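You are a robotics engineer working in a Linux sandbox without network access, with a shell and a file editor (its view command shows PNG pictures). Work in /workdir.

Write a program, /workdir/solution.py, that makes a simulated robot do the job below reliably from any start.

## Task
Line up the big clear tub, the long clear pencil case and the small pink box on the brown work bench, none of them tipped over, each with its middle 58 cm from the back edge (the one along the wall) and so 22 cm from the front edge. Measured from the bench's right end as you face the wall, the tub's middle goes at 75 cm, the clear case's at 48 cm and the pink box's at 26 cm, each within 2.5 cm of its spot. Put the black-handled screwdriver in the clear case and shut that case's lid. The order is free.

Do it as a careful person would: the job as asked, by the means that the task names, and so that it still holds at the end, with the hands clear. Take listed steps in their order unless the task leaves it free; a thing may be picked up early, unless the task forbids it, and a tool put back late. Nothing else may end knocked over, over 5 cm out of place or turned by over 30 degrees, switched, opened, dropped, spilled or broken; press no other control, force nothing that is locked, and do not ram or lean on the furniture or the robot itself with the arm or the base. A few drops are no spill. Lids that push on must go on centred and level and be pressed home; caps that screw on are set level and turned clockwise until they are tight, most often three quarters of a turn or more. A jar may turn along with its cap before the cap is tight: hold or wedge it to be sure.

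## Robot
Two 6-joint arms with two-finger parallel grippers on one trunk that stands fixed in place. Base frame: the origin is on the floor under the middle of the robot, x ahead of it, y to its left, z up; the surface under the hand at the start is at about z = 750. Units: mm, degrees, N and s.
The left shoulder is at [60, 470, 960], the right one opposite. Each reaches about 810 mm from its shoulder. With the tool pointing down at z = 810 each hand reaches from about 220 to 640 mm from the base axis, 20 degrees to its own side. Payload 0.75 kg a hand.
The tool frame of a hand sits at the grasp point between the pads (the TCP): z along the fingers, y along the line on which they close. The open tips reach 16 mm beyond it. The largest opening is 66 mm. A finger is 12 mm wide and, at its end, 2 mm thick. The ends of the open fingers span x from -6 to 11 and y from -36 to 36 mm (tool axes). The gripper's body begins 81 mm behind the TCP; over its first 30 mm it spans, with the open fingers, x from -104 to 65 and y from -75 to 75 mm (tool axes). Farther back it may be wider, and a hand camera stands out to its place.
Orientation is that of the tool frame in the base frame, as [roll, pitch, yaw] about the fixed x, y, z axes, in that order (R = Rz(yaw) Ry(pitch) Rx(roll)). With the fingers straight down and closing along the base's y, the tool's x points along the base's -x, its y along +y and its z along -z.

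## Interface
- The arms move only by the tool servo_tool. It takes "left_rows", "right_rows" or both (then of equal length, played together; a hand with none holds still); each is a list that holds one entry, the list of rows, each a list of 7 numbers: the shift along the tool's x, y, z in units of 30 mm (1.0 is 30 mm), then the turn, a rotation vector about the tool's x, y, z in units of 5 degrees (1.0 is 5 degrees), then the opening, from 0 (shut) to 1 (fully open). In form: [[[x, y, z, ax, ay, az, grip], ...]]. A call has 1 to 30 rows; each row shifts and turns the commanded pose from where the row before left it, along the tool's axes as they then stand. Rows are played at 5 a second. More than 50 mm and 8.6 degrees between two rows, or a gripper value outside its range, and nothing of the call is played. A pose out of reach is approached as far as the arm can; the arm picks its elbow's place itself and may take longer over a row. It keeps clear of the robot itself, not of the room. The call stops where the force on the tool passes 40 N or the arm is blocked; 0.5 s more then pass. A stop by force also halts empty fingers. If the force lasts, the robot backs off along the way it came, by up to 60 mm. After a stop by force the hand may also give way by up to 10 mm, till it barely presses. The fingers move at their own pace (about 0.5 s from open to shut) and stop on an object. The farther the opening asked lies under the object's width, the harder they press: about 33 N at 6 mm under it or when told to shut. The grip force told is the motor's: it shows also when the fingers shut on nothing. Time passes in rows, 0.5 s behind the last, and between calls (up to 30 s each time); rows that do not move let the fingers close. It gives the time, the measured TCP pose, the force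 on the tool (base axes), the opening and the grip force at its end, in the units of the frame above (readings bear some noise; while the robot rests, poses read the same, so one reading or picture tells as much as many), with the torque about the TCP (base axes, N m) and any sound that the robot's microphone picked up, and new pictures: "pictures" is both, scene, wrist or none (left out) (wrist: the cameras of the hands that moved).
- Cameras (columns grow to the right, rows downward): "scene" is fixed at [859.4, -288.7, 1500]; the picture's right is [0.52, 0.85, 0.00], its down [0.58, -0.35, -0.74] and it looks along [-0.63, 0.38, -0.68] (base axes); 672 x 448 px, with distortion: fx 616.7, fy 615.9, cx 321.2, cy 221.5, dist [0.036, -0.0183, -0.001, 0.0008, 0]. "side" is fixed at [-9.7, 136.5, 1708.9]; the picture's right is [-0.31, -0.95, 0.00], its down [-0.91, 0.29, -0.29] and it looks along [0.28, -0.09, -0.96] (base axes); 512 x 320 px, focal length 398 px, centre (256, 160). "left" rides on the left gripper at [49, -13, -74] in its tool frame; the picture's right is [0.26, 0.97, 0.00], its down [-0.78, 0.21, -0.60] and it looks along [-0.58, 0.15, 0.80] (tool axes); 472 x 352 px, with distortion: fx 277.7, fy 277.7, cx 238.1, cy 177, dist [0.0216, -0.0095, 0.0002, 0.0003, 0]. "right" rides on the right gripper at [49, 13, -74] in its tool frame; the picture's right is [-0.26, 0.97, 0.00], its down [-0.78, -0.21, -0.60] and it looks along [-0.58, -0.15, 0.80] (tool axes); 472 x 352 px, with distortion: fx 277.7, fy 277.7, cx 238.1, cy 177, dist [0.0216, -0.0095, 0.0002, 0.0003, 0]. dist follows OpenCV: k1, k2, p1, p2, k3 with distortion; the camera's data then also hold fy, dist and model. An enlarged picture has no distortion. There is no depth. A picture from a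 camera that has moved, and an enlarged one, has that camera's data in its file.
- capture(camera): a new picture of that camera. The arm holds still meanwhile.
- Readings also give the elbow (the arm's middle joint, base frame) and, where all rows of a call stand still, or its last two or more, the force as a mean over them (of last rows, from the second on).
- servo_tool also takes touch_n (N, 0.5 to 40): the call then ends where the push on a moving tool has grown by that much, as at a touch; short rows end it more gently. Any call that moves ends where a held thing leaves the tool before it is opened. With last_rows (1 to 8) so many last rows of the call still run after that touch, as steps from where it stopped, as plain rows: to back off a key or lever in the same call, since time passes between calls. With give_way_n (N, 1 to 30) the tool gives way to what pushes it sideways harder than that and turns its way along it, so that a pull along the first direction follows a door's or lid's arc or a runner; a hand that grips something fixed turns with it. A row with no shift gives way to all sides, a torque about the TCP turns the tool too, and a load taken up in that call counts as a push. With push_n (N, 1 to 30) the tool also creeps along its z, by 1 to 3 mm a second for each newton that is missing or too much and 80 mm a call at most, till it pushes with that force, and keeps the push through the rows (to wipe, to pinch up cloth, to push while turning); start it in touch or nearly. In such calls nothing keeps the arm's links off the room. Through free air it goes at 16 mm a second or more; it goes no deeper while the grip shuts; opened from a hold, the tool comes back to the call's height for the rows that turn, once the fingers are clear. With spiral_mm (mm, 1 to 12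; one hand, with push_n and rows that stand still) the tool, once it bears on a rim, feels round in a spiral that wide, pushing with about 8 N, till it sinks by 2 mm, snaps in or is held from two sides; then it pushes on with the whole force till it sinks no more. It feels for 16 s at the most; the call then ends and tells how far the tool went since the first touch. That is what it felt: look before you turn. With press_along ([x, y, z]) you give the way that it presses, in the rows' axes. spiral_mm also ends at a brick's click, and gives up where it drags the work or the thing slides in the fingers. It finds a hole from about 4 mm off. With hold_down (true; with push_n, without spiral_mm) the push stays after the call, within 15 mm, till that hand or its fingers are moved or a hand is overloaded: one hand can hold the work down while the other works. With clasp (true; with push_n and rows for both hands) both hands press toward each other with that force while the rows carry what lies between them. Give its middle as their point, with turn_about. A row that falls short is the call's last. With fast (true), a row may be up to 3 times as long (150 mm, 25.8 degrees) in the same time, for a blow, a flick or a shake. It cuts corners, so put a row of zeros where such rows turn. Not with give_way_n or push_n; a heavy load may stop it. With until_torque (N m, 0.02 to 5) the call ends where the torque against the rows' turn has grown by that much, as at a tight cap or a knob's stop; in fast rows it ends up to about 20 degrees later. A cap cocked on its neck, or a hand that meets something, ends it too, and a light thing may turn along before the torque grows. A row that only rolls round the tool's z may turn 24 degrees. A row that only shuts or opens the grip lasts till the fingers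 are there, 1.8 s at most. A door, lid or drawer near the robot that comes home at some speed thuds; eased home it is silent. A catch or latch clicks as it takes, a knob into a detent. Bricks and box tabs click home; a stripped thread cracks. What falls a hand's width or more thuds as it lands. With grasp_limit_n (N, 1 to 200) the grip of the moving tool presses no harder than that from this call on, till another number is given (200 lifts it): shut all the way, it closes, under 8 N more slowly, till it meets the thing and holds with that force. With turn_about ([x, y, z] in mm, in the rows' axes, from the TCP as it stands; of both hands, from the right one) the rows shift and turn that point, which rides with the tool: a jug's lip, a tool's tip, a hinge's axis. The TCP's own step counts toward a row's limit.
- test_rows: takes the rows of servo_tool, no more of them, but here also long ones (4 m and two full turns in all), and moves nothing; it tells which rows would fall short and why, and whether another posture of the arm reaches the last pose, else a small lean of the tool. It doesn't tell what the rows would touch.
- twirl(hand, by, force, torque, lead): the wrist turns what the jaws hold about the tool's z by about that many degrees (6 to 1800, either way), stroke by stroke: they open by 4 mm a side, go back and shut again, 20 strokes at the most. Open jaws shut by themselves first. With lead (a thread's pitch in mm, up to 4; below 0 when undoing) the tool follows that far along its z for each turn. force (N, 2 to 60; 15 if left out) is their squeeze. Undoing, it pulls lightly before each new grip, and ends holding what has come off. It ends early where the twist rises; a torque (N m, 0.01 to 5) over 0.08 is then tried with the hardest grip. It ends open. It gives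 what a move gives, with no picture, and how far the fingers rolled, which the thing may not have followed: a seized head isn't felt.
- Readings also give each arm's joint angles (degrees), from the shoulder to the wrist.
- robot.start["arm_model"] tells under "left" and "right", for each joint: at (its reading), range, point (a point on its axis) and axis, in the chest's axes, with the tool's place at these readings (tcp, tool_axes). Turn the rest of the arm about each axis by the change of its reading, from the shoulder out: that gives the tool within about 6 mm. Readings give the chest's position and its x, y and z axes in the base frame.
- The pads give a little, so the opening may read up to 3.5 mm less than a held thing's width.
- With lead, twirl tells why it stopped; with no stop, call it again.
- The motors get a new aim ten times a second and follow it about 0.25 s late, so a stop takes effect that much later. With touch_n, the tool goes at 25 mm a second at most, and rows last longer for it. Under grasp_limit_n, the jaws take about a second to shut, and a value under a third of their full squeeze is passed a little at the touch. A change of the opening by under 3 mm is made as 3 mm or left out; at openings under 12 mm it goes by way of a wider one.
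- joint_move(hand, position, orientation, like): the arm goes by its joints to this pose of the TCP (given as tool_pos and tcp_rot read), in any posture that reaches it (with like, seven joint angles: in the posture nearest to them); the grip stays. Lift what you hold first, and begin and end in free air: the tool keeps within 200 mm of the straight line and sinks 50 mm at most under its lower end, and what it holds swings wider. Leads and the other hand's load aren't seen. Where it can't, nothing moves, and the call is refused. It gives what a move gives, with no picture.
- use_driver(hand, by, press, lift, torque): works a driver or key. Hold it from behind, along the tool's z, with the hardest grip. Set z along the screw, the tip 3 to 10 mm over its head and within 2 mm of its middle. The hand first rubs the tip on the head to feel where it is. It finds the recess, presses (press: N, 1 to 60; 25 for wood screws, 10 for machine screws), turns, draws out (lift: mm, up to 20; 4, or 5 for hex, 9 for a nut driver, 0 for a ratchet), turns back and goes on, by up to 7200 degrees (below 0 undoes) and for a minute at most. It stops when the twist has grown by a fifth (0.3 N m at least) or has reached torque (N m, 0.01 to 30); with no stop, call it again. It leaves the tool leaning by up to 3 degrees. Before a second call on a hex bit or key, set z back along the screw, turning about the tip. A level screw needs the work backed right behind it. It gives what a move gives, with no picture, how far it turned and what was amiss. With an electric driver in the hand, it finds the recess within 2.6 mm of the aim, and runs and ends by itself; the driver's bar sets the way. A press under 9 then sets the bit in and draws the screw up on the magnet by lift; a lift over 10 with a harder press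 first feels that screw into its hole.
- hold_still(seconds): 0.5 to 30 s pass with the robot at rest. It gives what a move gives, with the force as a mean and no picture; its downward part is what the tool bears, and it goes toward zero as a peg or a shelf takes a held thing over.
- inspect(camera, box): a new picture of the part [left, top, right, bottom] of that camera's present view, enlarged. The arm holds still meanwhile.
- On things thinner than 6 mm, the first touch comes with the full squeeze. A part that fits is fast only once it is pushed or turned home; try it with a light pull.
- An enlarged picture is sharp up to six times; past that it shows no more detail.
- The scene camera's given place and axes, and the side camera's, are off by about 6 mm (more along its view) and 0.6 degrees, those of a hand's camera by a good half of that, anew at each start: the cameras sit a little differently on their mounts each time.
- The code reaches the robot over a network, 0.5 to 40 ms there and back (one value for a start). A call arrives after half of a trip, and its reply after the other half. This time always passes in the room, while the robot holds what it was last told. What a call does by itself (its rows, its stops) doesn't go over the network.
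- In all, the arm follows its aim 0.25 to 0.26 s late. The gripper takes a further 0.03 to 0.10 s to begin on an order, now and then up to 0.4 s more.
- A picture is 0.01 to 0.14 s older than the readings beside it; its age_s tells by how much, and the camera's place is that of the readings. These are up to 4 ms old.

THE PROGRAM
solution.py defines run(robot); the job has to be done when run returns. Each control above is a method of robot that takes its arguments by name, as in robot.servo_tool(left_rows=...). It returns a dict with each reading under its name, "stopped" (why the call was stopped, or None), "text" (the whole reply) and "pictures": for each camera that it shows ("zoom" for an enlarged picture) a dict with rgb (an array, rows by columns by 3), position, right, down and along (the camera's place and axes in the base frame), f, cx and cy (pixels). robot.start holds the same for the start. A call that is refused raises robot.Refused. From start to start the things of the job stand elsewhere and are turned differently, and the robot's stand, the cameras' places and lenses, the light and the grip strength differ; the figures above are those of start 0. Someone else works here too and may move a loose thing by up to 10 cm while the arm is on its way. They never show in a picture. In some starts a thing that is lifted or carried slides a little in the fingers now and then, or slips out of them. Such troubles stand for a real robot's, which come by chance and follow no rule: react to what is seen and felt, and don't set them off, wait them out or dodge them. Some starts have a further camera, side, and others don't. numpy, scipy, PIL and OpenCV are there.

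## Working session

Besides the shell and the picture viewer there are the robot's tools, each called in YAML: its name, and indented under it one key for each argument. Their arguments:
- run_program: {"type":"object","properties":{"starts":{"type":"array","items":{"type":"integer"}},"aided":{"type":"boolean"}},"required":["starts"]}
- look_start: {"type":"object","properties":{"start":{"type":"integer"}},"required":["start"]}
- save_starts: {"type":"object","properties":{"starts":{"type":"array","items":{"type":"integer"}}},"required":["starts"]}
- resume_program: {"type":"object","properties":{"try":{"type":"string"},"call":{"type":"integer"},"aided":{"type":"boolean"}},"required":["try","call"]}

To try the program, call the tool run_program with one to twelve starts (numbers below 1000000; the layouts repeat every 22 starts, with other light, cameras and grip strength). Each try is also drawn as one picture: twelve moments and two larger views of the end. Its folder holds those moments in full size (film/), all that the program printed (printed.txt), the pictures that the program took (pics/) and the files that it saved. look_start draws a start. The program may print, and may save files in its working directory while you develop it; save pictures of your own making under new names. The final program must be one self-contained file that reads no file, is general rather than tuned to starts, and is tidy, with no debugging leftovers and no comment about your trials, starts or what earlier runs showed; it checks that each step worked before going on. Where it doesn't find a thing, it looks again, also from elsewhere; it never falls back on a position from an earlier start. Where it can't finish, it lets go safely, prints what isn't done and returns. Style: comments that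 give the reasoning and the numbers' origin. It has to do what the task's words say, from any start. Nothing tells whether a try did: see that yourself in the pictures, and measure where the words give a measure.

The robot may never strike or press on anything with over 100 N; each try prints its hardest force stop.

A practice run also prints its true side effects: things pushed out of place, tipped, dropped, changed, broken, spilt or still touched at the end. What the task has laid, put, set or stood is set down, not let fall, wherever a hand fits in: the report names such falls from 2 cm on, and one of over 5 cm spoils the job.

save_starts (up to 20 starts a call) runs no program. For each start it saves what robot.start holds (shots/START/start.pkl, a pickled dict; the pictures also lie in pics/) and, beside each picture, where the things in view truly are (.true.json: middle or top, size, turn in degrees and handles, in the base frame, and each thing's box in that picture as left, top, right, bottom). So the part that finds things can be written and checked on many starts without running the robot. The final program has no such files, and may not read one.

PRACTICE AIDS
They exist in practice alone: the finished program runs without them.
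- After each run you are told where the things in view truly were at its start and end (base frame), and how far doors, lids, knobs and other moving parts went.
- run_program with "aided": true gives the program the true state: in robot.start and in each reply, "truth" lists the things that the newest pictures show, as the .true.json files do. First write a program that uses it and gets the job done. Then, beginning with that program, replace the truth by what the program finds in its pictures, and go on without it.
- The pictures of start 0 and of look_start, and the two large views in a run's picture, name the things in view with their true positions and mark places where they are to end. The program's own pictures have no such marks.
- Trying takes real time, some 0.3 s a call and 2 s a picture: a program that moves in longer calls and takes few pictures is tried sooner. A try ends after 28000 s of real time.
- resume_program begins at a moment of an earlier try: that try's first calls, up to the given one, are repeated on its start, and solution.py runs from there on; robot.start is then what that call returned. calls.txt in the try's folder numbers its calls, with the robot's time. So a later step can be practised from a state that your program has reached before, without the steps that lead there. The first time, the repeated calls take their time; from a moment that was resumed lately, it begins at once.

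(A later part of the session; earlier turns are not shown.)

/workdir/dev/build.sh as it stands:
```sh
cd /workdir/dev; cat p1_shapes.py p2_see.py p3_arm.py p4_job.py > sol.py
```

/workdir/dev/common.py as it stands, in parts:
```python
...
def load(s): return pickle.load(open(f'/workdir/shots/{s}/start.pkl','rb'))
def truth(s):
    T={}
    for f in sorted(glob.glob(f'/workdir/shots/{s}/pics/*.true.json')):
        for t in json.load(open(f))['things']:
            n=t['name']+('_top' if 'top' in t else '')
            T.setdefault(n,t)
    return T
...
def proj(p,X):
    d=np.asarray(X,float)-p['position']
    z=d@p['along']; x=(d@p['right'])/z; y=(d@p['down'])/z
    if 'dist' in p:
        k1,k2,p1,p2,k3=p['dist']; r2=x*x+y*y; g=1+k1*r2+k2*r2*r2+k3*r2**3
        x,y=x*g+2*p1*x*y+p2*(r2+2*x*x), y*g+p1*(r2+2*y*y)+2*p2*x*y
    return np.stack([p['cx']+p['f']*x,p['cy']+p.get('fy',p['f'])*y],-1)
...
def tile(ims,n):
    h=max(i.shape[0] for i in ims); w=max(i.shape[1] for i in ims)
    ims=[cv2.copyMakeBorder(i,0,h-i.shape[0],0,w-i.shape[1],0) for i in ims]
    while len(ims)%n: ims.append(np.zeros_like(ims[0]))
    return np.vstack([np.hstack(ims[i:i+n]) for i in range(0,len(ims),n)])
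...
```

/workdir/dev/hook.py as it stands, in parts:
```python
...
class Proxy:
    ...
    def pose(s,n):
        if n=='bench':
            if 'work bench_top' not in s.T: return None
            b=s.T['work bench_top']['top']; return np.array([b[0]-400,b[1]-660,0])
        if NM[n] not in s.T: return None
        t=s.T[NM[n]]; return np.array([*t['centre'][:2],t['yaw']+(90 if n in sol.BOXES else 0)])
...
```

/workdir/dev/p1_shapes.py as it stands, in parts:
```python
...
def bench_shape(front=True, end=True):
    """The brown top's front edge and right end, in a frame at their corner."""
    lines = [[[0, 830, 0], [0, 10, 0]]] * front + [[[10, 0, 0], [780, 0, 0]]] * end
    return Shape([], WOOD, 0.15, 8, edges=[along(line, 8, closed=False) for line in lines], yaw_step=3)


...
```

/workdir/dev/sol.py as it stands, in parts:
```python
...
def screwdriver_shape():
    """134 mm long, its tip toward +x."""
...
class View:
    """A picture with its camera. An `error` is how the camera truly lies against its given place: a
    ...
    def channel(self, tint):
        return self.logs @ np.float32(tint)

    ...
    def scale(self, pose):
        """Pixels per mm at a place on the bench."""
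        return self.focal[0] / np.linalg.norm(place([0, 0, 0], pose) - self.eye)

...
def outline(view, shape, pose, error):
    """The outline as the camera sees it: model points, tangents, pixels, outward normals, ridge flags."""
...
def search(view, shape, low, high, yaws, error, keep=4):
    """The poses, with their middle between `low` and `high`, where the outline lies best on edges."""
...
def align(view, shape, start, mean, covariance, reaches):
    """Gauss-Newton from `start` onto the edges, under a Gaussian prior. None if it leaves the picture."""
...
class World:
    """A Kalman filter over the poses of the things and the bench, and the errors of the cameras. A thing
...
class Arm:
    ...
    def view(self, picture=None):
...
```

```bash
cd /workdir && cat dev/hook.py solution.py dev/common.py
```

```text
# development wrapper: logs; the truth is only printed, never handed to the program
import sys,time,pickle,traceback,numpy as np
sys.path.insert(0,'/workdir/dev')
import sol
NM={'case':'clear pencil case','pink box':'pink box','tub':'storage tub','screwdriver':'screwdriver'}
class Proxy:
    def __init__(s,r,hide=()):
        s.r=r; s.Refused=r.Refused; s.T={}; s.fresh=set(); s.n=0; s.t=0; s.start=dict(r.start); s.upd(r.start)
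        s.start['pictures']={k:v for k,v in r.start['pictures'].items() if k not in hide}
    def upd(s,r):
        if r.get('truth'): s.fresh={t['name'] for t in r['truth']}
        for t in r.get('truth',[]): s.T[t['name']+('_top' if 'top' in t else '')]=t
        s.t=r.get('t',s.t)
        x=r.get('text','')
        for l in x.split('\n'):
            if 'heard' in l or ('short' in l and 'left_tool_pos' in r): print(f'      [{s.n}]',l[:150])
        return r
    def __getattr__(s,k):
        def f(**kw):
            s.n+=1; return s.upd(getattr(s.r,k)(**kw))
        return f
    def pose(s,n):
        if n=='bench':
            if 'work bench_top' not in s.T: return None
            b=s.T['work bench_top']['top']; return np.array([b[0]-400,b[1]-660,0])
        if NM[n] not in s.T: return None
        t=s.T[NM[n]]; return np.array([*t['centre'][:2],t['yaw']+(90 if n in sol.BOXES else 0)])
def I(a): return np.round(a).astype(int).tolist()
def install(P,LOG):
    W=sol.World; last={}
    bf=W.best_fit
    def best_fit(s,view,name,shape,*a):
        f=bf(s,view,name,shape,*a); last['f']=f; return f
    W.best_fit=best_fit
    ab=W.absorb
    def absorb(s,name,cam,fit): last['f']=fit; ab(s,name,cam,fit)
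    W.absorb=absorb
    vi=sol.View.__init__
    def init(s,camera,picture,*a,**k): vi(s,camera,picture,*a,**k); s.picture=picture
    sol.View.__init__=init
    def note(s,view,name,ok,t0,pr):
        f=last.pop('f',None); t=P.pose(name); d=None if t is None else s[name]-t
        if d is not None: d[2]=sol.wrap(d[2],90 if name=='tub' else 360)
        print(f"    {P.n} {view.camera[:5]} {name[:6]} {'ok' if ok else 'NO'}",f and f'{f.score:.2f} v{f.visible:.2f}','' if d is None else f'd{I(d)}','' if t is None or name=='bench' or NM[name] in P.fresh else 'stale',f'{time.time()-t0:.0f}s' if time.time()-t0>4 else '')
        LOG.append(dict(n=P.n,name=name,ok=ok,camera=view.camera,picture=view.picture,eye=view.eye,axes=view.axes,pivot=view.pivot,usable=np.packbits(view.usable),truth=t,fresh=name=='bench' or NM[name] in P.fresh,
                        lid=P.T.get('clear pencil case lid',{}).get('now'),state=f and f.state,score=f and f.score,prior=pr))
    si=W.sight
    def sight(s,view,name,*a,**k):
        t0=time.time(); pr=(s.prior(name,view.camera)[1:],name in s.found); ok=si(s,view,name,*a,**k); note(s,view,name,ok,t0,pr); return ok
    W.sight=sight
    sb=W.sight_bench
    def sight_bench(s,view):
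        t0=time.time(); pr=(s.prior('bench',view.camera)[1:],'bench' in s.found); ok=sb(s,view); note(s,view,'bench',ok,t0,pr); return ok
    W.sight_bench=sight_bench
    def trace(cls,k,fmt):
        g=getattr(cls,k)
        def f(s,*a,**kw):
            t0=time.time(); r=g(s,*a,**kw); print(f'{P.n} t={P.t:.0f} {k}',fmt(s,a,r),f'{time.time()-t0:.0f}s' if k=='plan' else ''); sys.stdout.flush(); return r
        setattr(cls,k,f)
    G=lambda g:f'{g.arm.name} tips{I(g.tips)} h{g.heading} t{g.tilt} o{g.opening}'
    trace(sol.Job,'plan',lambda s,a,r:(a[0],r and (G(r[0]),r[1].frame,I(r[1].offset))))
    trace(sol.Job,'take',lambda s,a,r:(a[0],G(a[1]),'gap',float(a[1].arm.reading('finger_gap')),'off',I(a[1].arm.here().position-a[1].stance(s.world[a[0]]).position),'Fz',I(a[1].arm.reading('contact_force')[2])))
    trace(sol.Job,'read_lid',lambda s,a,r:(s.lid,P.T.get('clear pencil case lid',{}).get('now')))
    trace(sol.Job,'shut_lid',lambda s,a,r:r); trace(sol.Job,'drag_case',lambda s,a,r:r)
    trace(sol.Arm,'calibrate',lambda s,a,r:s.mount_error.round(1))
def main(robot,hide=(),body=None):
    out=sys.stdout; sys.stdout=open('out.txt','w'); P=Proxy(robot,hide); LOG=[]; install(P,LOG); t0=time.time()
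    try: (body or sol.run)(P)
    except Exception: traceback.print_exc(file=sys.stdout); print('CRASH',file=out)
    print('real',round(time.time()-t0),'calls',P.n); sys.stdout.flush()
    pickle.dump(LOG,open('log.pkl','wb')); sys.stdout=out
import sys; sys.path.insert(0,'/workdir/dev')
import hook
def run(robot): hook.main(robot)
import pickle, json, glob, numpy as np
def load(s): return pickle.load(open(f'/workdir/shots/{s}/start.pkl','rb'))
def truth(s):
    T={}
    for f in sorted(glob.glob(f'/workdir/shots/{s}/pics/*.true.json')):
        for t in json.load(open(f))['things']:
            n=t['name']+('_top' if 'top' in t else '')
            T.setdefault(n,t)
    return T
import cv2
def proj(p,X):
    d=np.asarray(X,float)-p['position']
    z=d@p['along']; x=(d@p['right'])/z; y=(d@p['down'])/z
    if 'dist' in p:
        k1,k2,p1,p2,k3=p['dist']; r2=x*x+y*y; g=1+k1*r2+k2*r2*r2+k3*r2**3
        x,y=x*g+2*p1*x*y+p2*(r2+2*x*x), y*g+p1*(r2+2*y*y)+2*p2*x*y
    return np.stack([p['cx']+p['f']*x,p['cy']+p.get('fy',p['f'])*y],-1)
def rect(p,o,u,v,a,b,s=3,grid=10):
    A,B=np.meshgrid(np.arange(a[0],a[1],1/s),np.arange(b[0],b[1],1/s))
    X=np.array(o,float)+A[...,None]*np.array(u,float)+B[...,None]*np.array(v,float)
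    q=proj(p,X).astype(np.float32)
    im=cv2.remap(p['rgb'][:,:,::-1].copy(),q[...,0],q[...,1],cv2.INTER_CUBIC)
    im=cv2.convertScaleAbs(im,alpha=1.4)
    if grid:
        for x in np.arange(np.ceil(a[0]/grid)*grid,a[1],grid):
            for y in np.arange(np.ceil(b[0]/grid)*grid,b[1],grid):
                cv2.circle(im,(int(round((x-a[0])*s)),int(round((y-b[0])*s))),2 if (x%50==0 and y%50==0) else 0,(0,255,0),-1)
    return im
def tile(ims,n):
    h=max(i.shape[0] for i in ims); w=max(i.shape[1] for i in ims)
    ims=[cv2.copyMakeBorder(i,0,h-i.shape[0],0,w-i.shape[1],0) for i in ims]
    while len(ims)%n: ims.append(np.zeros_like(ims[0]))
    return np.vstack([np.hstack(ims[i:i+n]) for i in range(0,len(ims),n)])
def rrect(a,b,r,n=6):
    P=[]
    for k,(sx,sy) in enumerate([(1,1),(-1,1),(-1,-1),(1,-1)]):
        for t in np.linspace(0,np.pi/2,n)+k*np.pi/2: P.append([sx*(a-r)+r*np.cos(t),sy*(b-r)+r*np.sin(t)])
    P=np.array(P+[P[0]]); 
    return np.vstack([np.linspace(P[i],P[i+1],6,endpoint=False) for i in range(len(P)-1)]+[P[-1:]])
def boxlines(c,w,l,h,ang=115,yaw=0):
    P=rrect(w/2,l/2,6); rim=np.c_[P,np.full(len(P),h)]; bot=np.c_[P,np.zeros(len(P))]
    a=np.radians(ang); d=w/2+1.5-P[:,0]
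    lid=np.c_[w/2+1.5-d*np.cos(a),P[:,1],h+d*np.sin(a)]
    cy,sy=np.cos(np.radians(yaw)),np.sin(np.radians(yaw)); R=np.array([[cy,-sy,0],[sy,cy,0],[0,0,1]])
    return [x@R.T+[c[0],c[1],750] for x in (rim,bot,lid)]
def draw(im,p,lines,col=(0,255,0),s=1):
    for L in lines:
        z=(L-p['position'])@p['along']
        if z.min()<20: continue
        q=proj(p,L)
        if np.abs(q).max()>5000: continue
        cv2.polylines(im,[np.int32((q+0.5)*s*16-8)],False,col,1,cv2.LINE_AA,4)
def truthlines(T):
    out=[]
    c=T['clear pencil case']; out+=boxlines(c['centre'],62.5,193,20,T['clear pencil case lid']['now'],c['yaw']+90)
    c=T['pink box']; out+=boxlines(c['centre'],71,102,22,T['pink box lid']['now'],c['yaw']+90)
    s=T['screwdriver']; a=np.radians(s['yaw']); u=np.array([np.cos(a),np.sin(a),0]); out.append(np.linspace(s['centre']-67*u,s['centre']+67*u,10))
    t=T['storage tub']; a=np.linspace(0,2*np.pi,90); n=3.3; r=108.5/(np.abs(np.cos(a))**n+np.abs(np.sin(a))**n)**(1/n); y=np.radians(t['yaw'])
    out.append(np.c_[t['centre'][0]+r*np.cos(a+y),t['centre'][1]+r*np.sin(a+y),np.full(90,854)])
    b=T['work bench_top']['top']
    for y0 in range(0,900,100): out.append(np.linspace([b[0]-400,b[1]-660+y0,750],[b[0]-400,b[1]-560+y0,750],5))
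    for x0 in range(0,800,100): out.append(np.linspace([b[0]-400+x0,b[1]-660,750],[b[0]-300+x0,b[1]-660,750],5))
    return out
```

```bash
cd /workdir && sed -i 's/lines = \[\[\[0, 830, 0\], \[0, 10, 0\]\]\] \* front + \[\[\[10, 0, 0\], \[780, 0, 0\]\]\] \* end/lines = [[[0, 830, 0], [0, 10, 0]]] * int(front) + [[[10, 0, 0], [780, 0, 0]]] * int(end)/' dev/p1_shapes.py && grep -n "int(front)" dev/p1_shapes.py && sh dev/build.sh
```

```text
154:    lines = [[[0, 830, 0], [0, 10, 0]]] * int(front) + [[[10, 0, 0], [780, 0, 0]]] * int(end)
```

run_program:
  starts: [7]
  aided: true

```text
start 7: the program ran to its end; ended at 187 s after 162 calls; force stops 0; side effects: none; picture: runs/012_start7/film.png
truly, at the start (base frame, mm): clear pencil case middle [328.0, -19.0, 760.0], turned -90.0 degrees; work bench top [630.0, 210.0, 750.0], turned -90.0 degrees; screwdriver middle [292.0, 285.0, 758.0], turned 68.0 degrees; clear pencil case top [328.0, -19.0, 752.0], turned -90.0 degrees; clear pencil case lid middle [380.0, -19.0, 799.0], turned to 115.0 degrees (shut 0.0, open 115.0); storage tub middle [557.0, 340.0, 802.0], turned -1.0 degrees; pink box middle [335.0, -313.0, 761.0], turned -90.0 degrees; pink box lid middle [393.0, -313.0, 805.0], turned to 115.0 degrees (shut 0.0, open 115.0); plush flower middle [642.0, -49.0, 768.0]; artificial plant middle [633.0, 84.0, 781.0], turned -129.0 degrees; striped plush pig middle [734.0, -51.0, 776.0]; drive stick middle [762.0, -104.0, 787.0], turned to -0.0 degrees (shut 0.0, open 25.0); radio car middle [790.0, -247.0, 777.0], turned 72.0 degrees
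truly, at the end (base frame, mm): clear pencil case middle [447.0, 30.0, 760.0], turned -90.0 degrees; work bench top [630.0, 210.0, 750.0], turned -90.0 degrees; screwdriver middle [292.0, 285.0, 758.0], turned 68.0 degrees; clear pencil case top [448.0, 30.0, 752.0], turned -90.0 degrees; clear pencil case lid middle [500.0, 30.0, 799.0], turned to 115.0 degrees (shut 0.0, open 115.0); storage tub middle [443.0, 301.0, 802.0], turned 0.0 degrees; pink box middle [450.0, -189.0, 761.0], turned -90.0 degrees; pink box lid middle [508.0, -189.0, 805.0], turned to 115.0 degrees (shut 0.0, open 115.0)
truly, parts that move: clear pencil case lid turns from 0 (shut) to 115 (open) degrees: 115 at the start, 115 to 115 on the way, 115 at the end; pink box lid turns from 0 (shut) to 115 (open) degrees: 115 at the start, 115 to 115 on the way, 115 at the end; drive stick turns from 0 (shut) to 25 (open) degrees: -0 at the start, -0 to -0 on the way, -0 at the end; rear wheels turns from 0 (shut) to 360 (open) degrees: 0 at the start, 0 to 0 on the way, 0 at the end; front wheels turns from 0 (shut) to 360 (open) degrees: 0 at the start, 0 to 0 on the way, 0 at the end
```

```bash
cd /workdir && cat runs/012_start7/out.txt
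```

```text
5 t=5 calibrate [-0.1 -0.  -0.1 -0.5  2.3 -0.9] 
10 t=9 calibrate [ 0.  -0.1  0.  -3.5 -1.8  4.5] 
    13 right bench ok 0.68 v0.44 d[-7, 5, -2]  
    16 right bench ok 0.74 v0.27 d[-7, 3, -3]  
    19 scene case ok 0.85 v1.00 d[13, -1, -1]  
    19 scene pink b ok 0.84 v0.90 d[12, 1, -1]  
    19 scene tub ok 0.90 v1.00 d[18, -3, 0]  
    19 scene screwd NO 0.40 v1.00 d[-292, -285, -68]  
    19 scene bench ok 0.76 v0.50 d[0, -1, -1]  
    20 side case ok 0.85 v1.00 d[8, -2, 0]  
    20 side pink b ok 0.77 v1.00 d[5, -1, 0]  
    20 side tub ok 0.94 v1.00 d[10, -5, 0]  
    20 side screwd NO 0.26 v1.00 d[-292, -285, -68]  
    20 side bench ok 0.71 v1.00 d[0, -1, 0]  
    22 left bench ok 0.57 v0.17 d[-1, -1, 0]  
    25 left bench ok 0.66 v0.11 d[-1, -1, 0]  
    28 right case ok 0.64 v0.55 d[0, 1, 0]  
    30 right pink b ok 0.73 v1.00 d[-2, 2, 0]  
    33 left tub ok 0.89 v0.53 d[2, -1, 0]  
    36 right screwd NO 0.38 v1.00 d[-292, -285, -68]  
    39 left screwd NO 0.24 v1.00 d[-292, -285, -68]  
    41 left screwd NO 0.35 v0.54 d[-292, -285, -68]  
    43 left screwd NO 0.14 v1.00 d[-292, -285, -68]  
    46 right screwd NO 0.19 v1.00 d[-292, -285, -68]  
    48 right screwd NO 0.23 v1.00 d[-292, -285, -68]  
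    51 left screwd NO 0.18 v1.00 d[-292, -285, -68]  
    53 left screwd ok 0.63 v0.33 d[365, -181, -61]  
54 t=75 plan ('case', ('left tips[0, 96, 5] h0 t0 o36', 'bench', [220, 480, 0])) 1s
    57 left case ok 0.55 v0.67 d[-1, 0, 0]  
    60 left case ok 0.64 v0.29 d[-1, 0, 0]  
    63 left case ok 0.76 v0.26 d[-1, 0, 0]  
68 t=91 take ('case', 'left tips[0, 96, 5] h0 t0 o36', 'gap', 2.0, 'off', [1, 0, -1], 'Fz', 6) 
    90 left case ok 0.60 v0.88 d[-1, -1, 0]  
90 t=111 plan ('screwdriver', None) 0s
90 t=111 plan ('screwdriver', None) 0s
92 t=115 plan ('pink box', ('right tips[0, 51, 5] h0 t0 o36', 'bench', [220, 260, 0])) 4s
    95 right pink b ok 0.71 v0.99 d[-3, 1, 0]  
    98 right pink b ok 0.63 v0.68 d[-3, 1, 0]  
    101 right pink b ok 0.74 v0.62 d[-3, 1, 0]  
106 t=129 take ('pink box', 'right tips[0, 51, 5] h0 t0 o36', 'gap', 2.0, 'off', [0, 1, -1], 'Fz', 7) 
    129 right pink b ok 0.70 v1.00 d[-5, 3, 0]  
129 t=150 plan ('screwdriver', None) 0s
129 t=150 plan ('screwdriver', None) 0s
131 t=153 plan ('tub', ('left tips[-106, 0, 76] h270 t0 o44', 'bench', [220, 750, 0])) 3s
    133 left tub ok 0.98 v0.47 d[1, -1, 0]  
    136 left tub ok 0.98 v0.32 d[1, -1, 0]  
    138 left tub ok 0.98 v0.30 d[1, -1, 0]  
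143 t=166 take ('tub', 'left tips[-106, 0, 76] h270 t0 o44', 'gap', 2.6, 'off', [0, 0, -2], 'Fz', 4) 
    161 left tub ok 0.83 v0.53 d[0, -1, 0]  
161 t=185 plan ('screwdriver', None) 0s
161 t=185 plan ('screwdriver', None) 0s
Not done: the screwdriver is not in the case
real 316 calls 162
```

View /workdir/runs/012_start7/film.png

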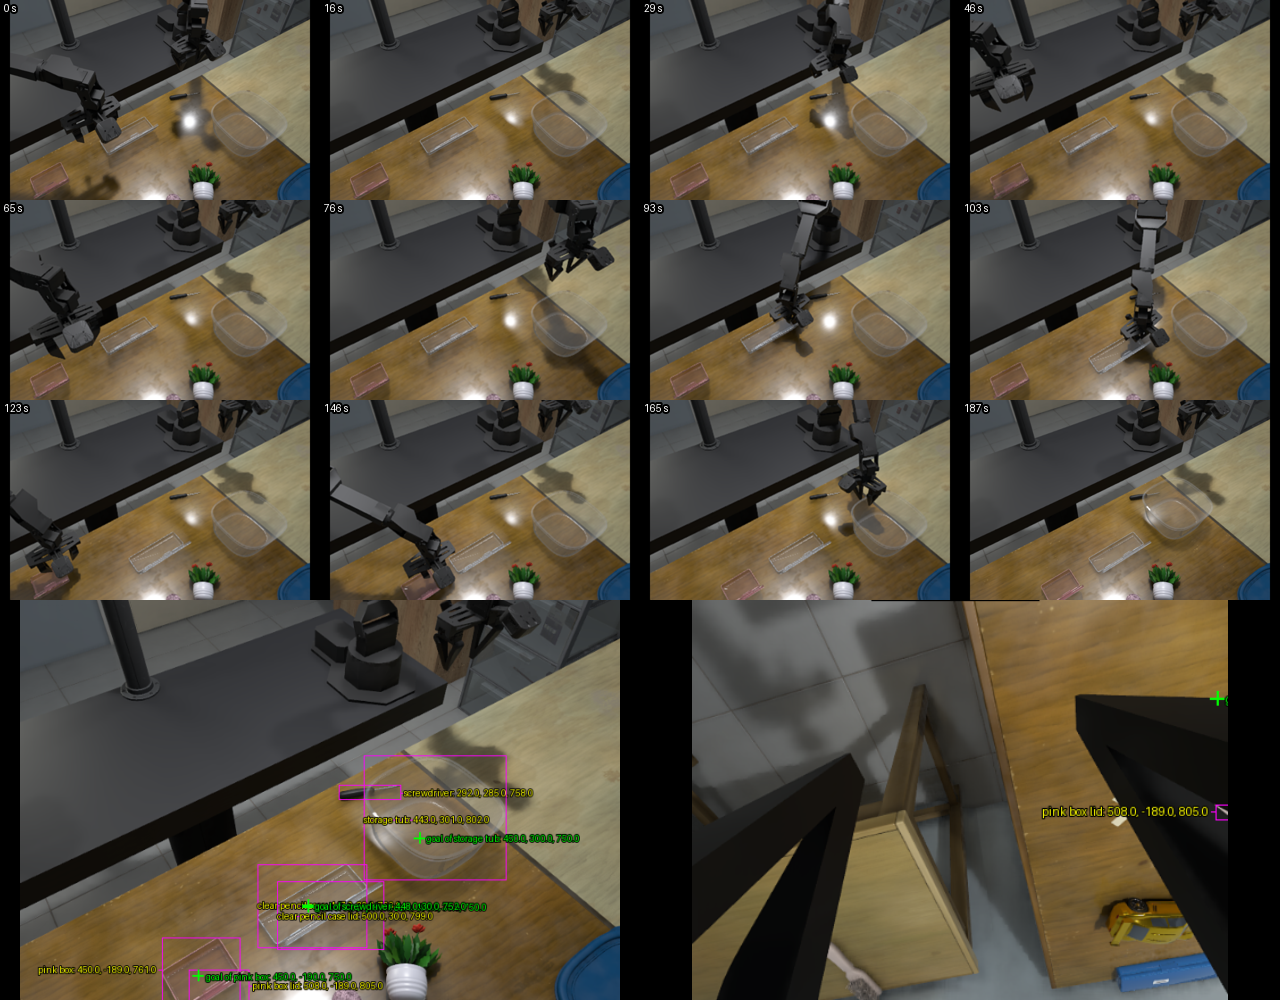

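```bash
cd /workdir && ls runs/005_start*/ -d | tr '\n' ' '; ls -d runs/008_* | tr '\n' ' '; ls runs/008_start1 runs/005_start1 2>/dev/null; cat > dev/sd1.py <<'E'
import sys; sys.path.insert(0,'/workdir/dev')
from common import *
import sol
ims=[]
for s in (7,0,3,4,9,13,25,31):
    st=load(s); T=truth(s)
    for cam in ('scene','side'):
        if cam not in st['pictures']: continue
        p=st['pictures'][cam]; c=proj(p,T['screwdriver']['centre']).astype(int)
        v=sol.View(cam,p)
        def crop(a): 
            a=cv2.copyMakeBorder(a,60,60,60,60,0); return cv2.resize(a[c[1]+60-32:c[1]+60+32,c[0]+60-45:c[0]+60+45],None,fx=2.2,fy=2.2,interpolation=cv2.INTER_CUBIC)
        row=[crop(cv2.convertScaleAbs(p['rgb'][:,:,::-1].copy(),alpha=1.4))]
        for t in (sol.DARK,(-1,0,1)):
            ch=v.channel(t); ch=ch-np.median(ch[max(c[1]-30,0):c[1]+30,max(c[0]-30,0):c[0]+30])
            row.append(crop(cv2.cvtColor(np.uint8(np.clip(ch*110+60,0,255)),cv2.COLOR_GRAY2BGR)))
        ims+=row
cv2.imwrite('/tmp/a.png',tile(ims,6))
E
python dev/sd1.py
```

```text
runs/005_start1/ runs/005_start11/ runs/005_start6/ runs/005_start8/ runs/008_start10 runs/008_start12 runs/008_start16 runs/008_start17 runs/008_start2 runs/008_start20 runs/008_start3 runs/008_start32 runs/008_start39 runs/008_start4 runs/008_start7 runs/008_start9 runs/005_start1:
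calls.txt
film
film.png
log.pkl
pics
printed.txt
solution.py
```

View /tmp/a.png

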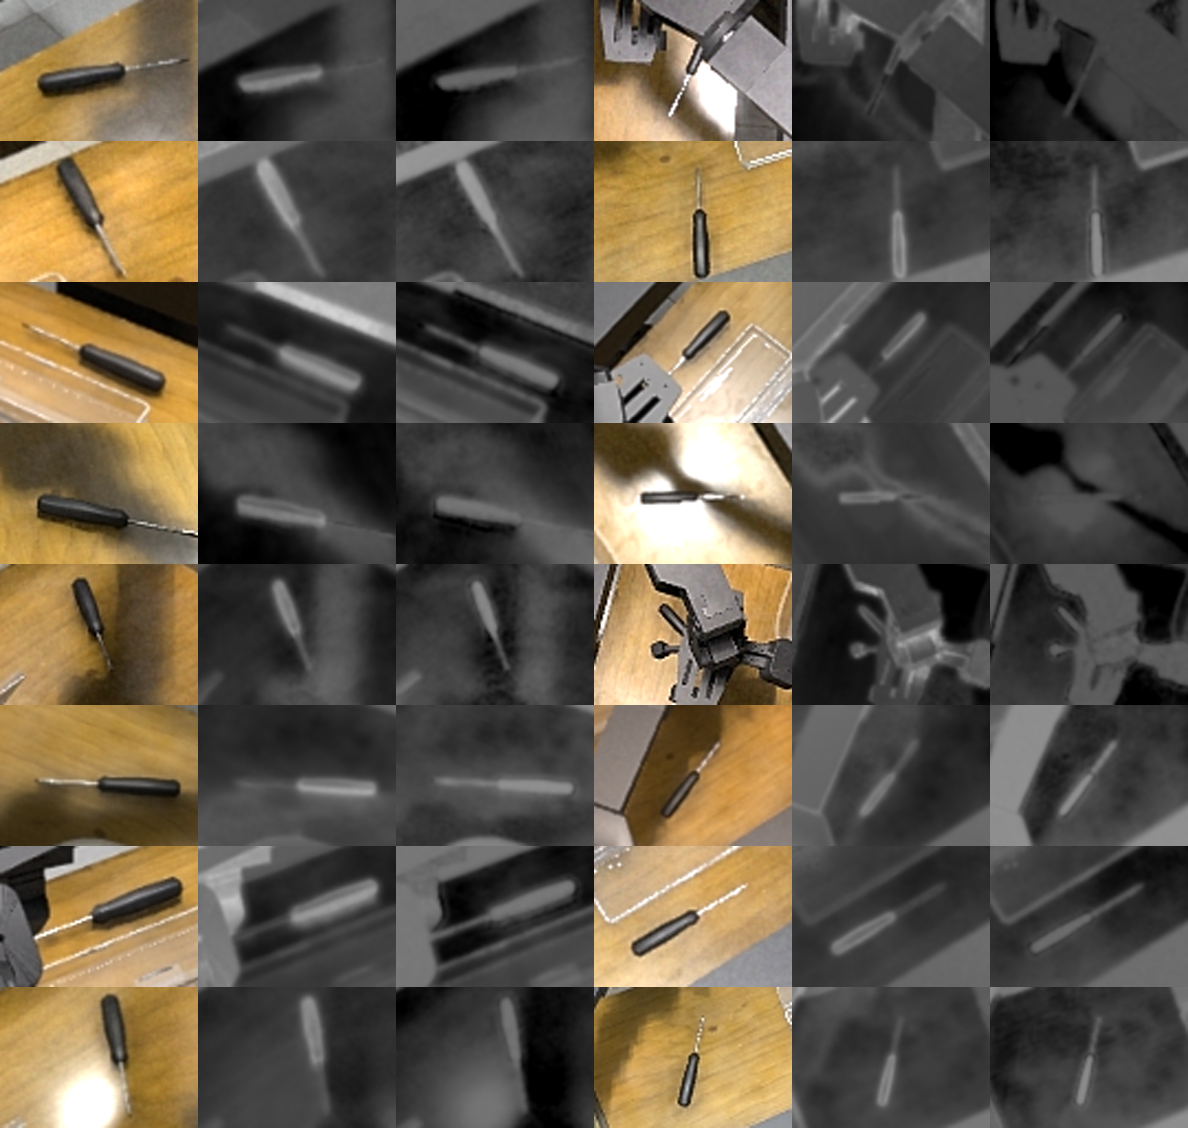

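```bash
cd /workdir && python - <<'E'
import pickle
for d in ('005_start1','008_start7'):
    L=pickle.load(open(f'runs/{d}/log.pkl','rb'))
    print(type(L),len(L))
    for e in L[:30]:
        if isinstance(e,dict): print({k:(list(v) if isinstance(v,dict) else type(v).__name__ if not isinstance(v,(str,int,float)) else str(v)[:15]) for k,v in e.items() if k in('tag','pictures','name','truth','kind')})
        else: print([ (x if isinstance(x,str) else list(x.get('pictures',{})) if isinstance(x,dict) else type(x).__name__) for x in e])
E
```

```text
<class 'list'> 31
{'tag': 'park'}
{'tag': 'clear pencil ca'}
{'tag': 'pink box'}
{'tag': 'storage tub'}
{'tag': 'screwdriver'}
{'tag': 'park'}
{'tag': 'clear pencil ca'}
{'tag': 'pink box'}
{'tag': 'storage tub'}
{'tag': 'screwdriver'}
{'tag': 'r0'}
{'tag': 'r1'}
{'tag': 'r2'}
{'tag': 'r3'}
{'tag': 'r4'}
{'tag': 'r5'}
{'tag': 'r6'}
{'tag': 'r7'}
{'tag': 'r8'}
{'tag': 'r9'}
{'tag': 'r10'}
{'tag': 'r11'}
{'tag': 'l0'}
{'tag': 'l1'}
{'tag': 'l2'}
{'tag': 'l3'}
{'tag': 'l4'}
{'tag': 'l5'}
{'tag': 'l6'}
{'tag': 'l7'}
<class 'list'> 20
{'tag': 'park'}
{'tag': 'clear pencil ca'}
{'tag': 'pink box'}
{'tag': 'storage tub'}
{'tag': 'screwdriver'}
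{'tag': 'park'}
{'tag': 'clear pencil ca'}
{'tag': 'pink box'}
{'tag': 'storage tub'}
{'tag': 'screwdriver'}
{'tag': 'bench1'}
{'tag': 'bench2'}
{'tag': 'pink1'}
{'tag': 'pink2'}
{'tag': 'tub1'}
{'tag': 'tub2'}
{'tag': 'sd1'}
{'tag': 'case1'}
{'tag': 'case2'}
{'tag': 'sd2'}
```

```bash
cd /workdir && python - <<'E'
import pickle
L=pickle.load(open(f'runs/008_start7/log.pkl','rb'))
for i in (0,4,16):
    e=L[i]; print(list(e))
    for k,v in e.items():
        print('  ',k,list(v)[:20] if isinstance(v,dict) else str(v)[:100])
print(L[16][[k for k in L[16] if k in('T',)][0]]['screwdriver'] if 'T' in L[16] else '')
E
```

```text
['tag', 'cam', 'pic', 'state', 'T']
   tag park
   cam scene
   pic ['position', 'right', 'down', 'along', 'f', 'cx', 'cy', 'fy', 'dist', 'model', 'age_s', 'rgb']
   state ['stopped', 't', 'left_tool_pos', 'left_tcp_rot', 'left_contact_force', 'left_torque', 'left_finger_gap', 'left_grip_force', 'left_joint angles', 'left_elbow', 'right_tool_pos', 'right_tcp_rot', 'right_contact_force', 'right_torque', 'right_finger_gap', 'right_grip_force', 'right_joint angles', 'right_elbow', "right joints allow a turn about the tool's z of", 'chest position']
   T ['clear pencil case', 'work bench_top', 'screwdriver', 'clear pencil case_top', 'clear pencil case lid', 'storage tub', 'pink box', 'pink box lid', 'plush flower', 'artificial plant', 'striped plush pig', 'drive stick', 'radio car', 'rear wheels']
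['tag', 'cam', 'pic', 'state', 'T']
   tag screwdriver
   cam scene_zoom
   pic ['position', 'right', 'down', 'along', 'f', 'cx', 'cy', 'age_s', 'rgb']
   state ['stopped', 't', 'left_tool_pos', 'left_tcp_rot', 'left_contact_force', 'left_torque', 'left_finger_gap', 'left_grip_force', 'left_joint angles', 'left_elbow', 'right_tool_pos', 'right_tcp_rot', 'right_contact_force', 'right_torque', 'right_finger_gap', 'right_grip_force', 'right_joint angles', 'right_elbow', "right joints allow a turn about the tool's z of", 'chest position']
   T ['clear pencil case', 'work bench_top', 'screwdriver', 'clear pencil case_top', 'clear pencil case lid', 'storage tub', 'pink box', 'pink box lid', 'plush flower', 'artificial plant', 'striped plush pig', 'drive stick', 'radio car', 'rear wheels']
['tag', 'cam', 'pic', 'state', 'T']
   tag sd1
   cam left
   pic ['position', 'right', 'down', 'along', 'f', 'cx', 'cy', 'fy', 'dist', 'model', 'age_s', 'rgb']
   state ['stopped', 't', 'left_tool_pos', 'left_tcp_rot', 'left_contact_force', 'left_torque', 'left_finger_gap', 'left_grip_force', 'left_joint angles', 'left_elbow', 'right_tool_pos', 'right_tcp_rot', 'right_contact_force', 'right_torque', 'right_finger_gap', 'right_grip_force', 'right_joint angles', 'right_elbow', "left joints allow a turn about the tool's z of", 'chest position']
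   T ['clear pencil case', 'work bench_top', 'screwdriver', 'clear pencil case_top', 'clear pencil case lid', 'storage tub', 'pink box', 'pink box lid', 'plush flower', 'artificial plant', 'striped plush pig', 'drive stick', 'radio car', 'rear wheels', 'tub lid']
{'name': 'screwdriver', 'centre': [292.0, 285.0, 758.0], 'size': [134.0, 19.0, 16.0], 'yaw': 68.0, 'tilt': 0, 'foot_top_z': [750.0, 766.0]}
```

```bash
cd /workdir && cat > dev/data.py <<'E'
import sys,glob,pickle,numpy as np
sys.path.insert(0,'/workdir/dev')
from common import *
import sol
NM={'case':'clear pencil case','pink box':'pink box','tub':'storage tub','screwdriver':'screwdriver'}
def tpose(T,n):
    t=T.get(NM[n]); return None if t is None else np.array([*t['centre'][:2],t['yaw']+(90 if n in sol.BOXES else 0)],float)
def old(zoom=False):
    for d in sorted(glob.glob('/workdir/runs/008_*')+glob.glob('/workdir/runs/005_*')):
        for e in pickle.load(open(d+'/log.pkl','rb')):
            if ('zoom' in e['cam'])==zoom and e['tag'][0] not in 'rl': yield d.split('start')[1]+':'+e['tag'],e['cam'],e['pic'],e['T'],e['state']
def shots():
    for s in range(40):
        st=load(s); T=truth(s)
        for c in ('scene','side'):
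            if c in st['pictures']: yield f's{s}',c,st['pictures'][c],T,st
def mkview(cam,p,state=None):
    if cam in('left','right'):
        class R: start=state
        w=sol.World(); a=sol.Arm(R,w,cam); return a.view(p)
    return sol.View(cam,p)
def overlay(view,rgb,shape,state,half=60,s=3,col=(0,255,0)):
    pts,_,px,_,rid=sol.outline(view,shape,state[:3],state[3:])
    c=px.mean(0); k=s*60/half
    M=np.array([[k,0,-k*c[0]+60*s],[0,k,-k*c[1]+60*s]])
    im=cv2.warpAffine(cv2.convertScaleAbs(rgb[:,:,::-1].copy(),alpha=1.3),M,(120*s,120*s),flags=cv2.INTER_CUBIC)
    for q,r in zip(px@M[:,:2].T+M[:,2],rid): cv2.circle(im,tuple(np.int32(q.round())),1,(0,0,255) if r else col,-1)
    return im
E
cat > dev/sd2.py <<'E'
from data import *
from scipy.linalg import block_diag
ims=[]
sh=sol.screwdriver_shape()
D=[x for x in old(True) if 'screwdriver' in x[0]][:6]+[x for x in old() if 'sd' in x[0]][:6]
for id,cam,p,T,st in D:
    v=mkview(cam,p,st); pose=tpose(T,'screwdriver')
    err=sol.HAND_ERROR if cam in('left','right') else sol.FIXED_ERROR
    cov=block_diag(np.diag([15.**2,15**2,10**2]),np.diag(err**2)); best=None
    for c in [pose]+sol.search(v,sh,pose[:2]-40,pose[:2]+40,pose[2]+np.array([-8,0,8]),np.zeros(6)):
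        s0=np.r_[c,np.zeros(6)]
        f=sol.align(v,sh,s0,s0,cov,(14,11,9,7,5,4,3,3))
        if f and(best is None or f.score>best.score): best=f
    if best is None: continue
    im=overlay(v,p['rgb'],sh,best.state,half=80*v.scale(pose),s=3)
    cv2.putText(im,f'{id} {cam} {best.score:.2f}',(3,14),0,.5,(255,255,0),1); ims.append(im)
cv2.imwrite('/tmp/a.png',tile(ims,4))
E
cd dev && python sd2.py
```

```text
(no output)
```

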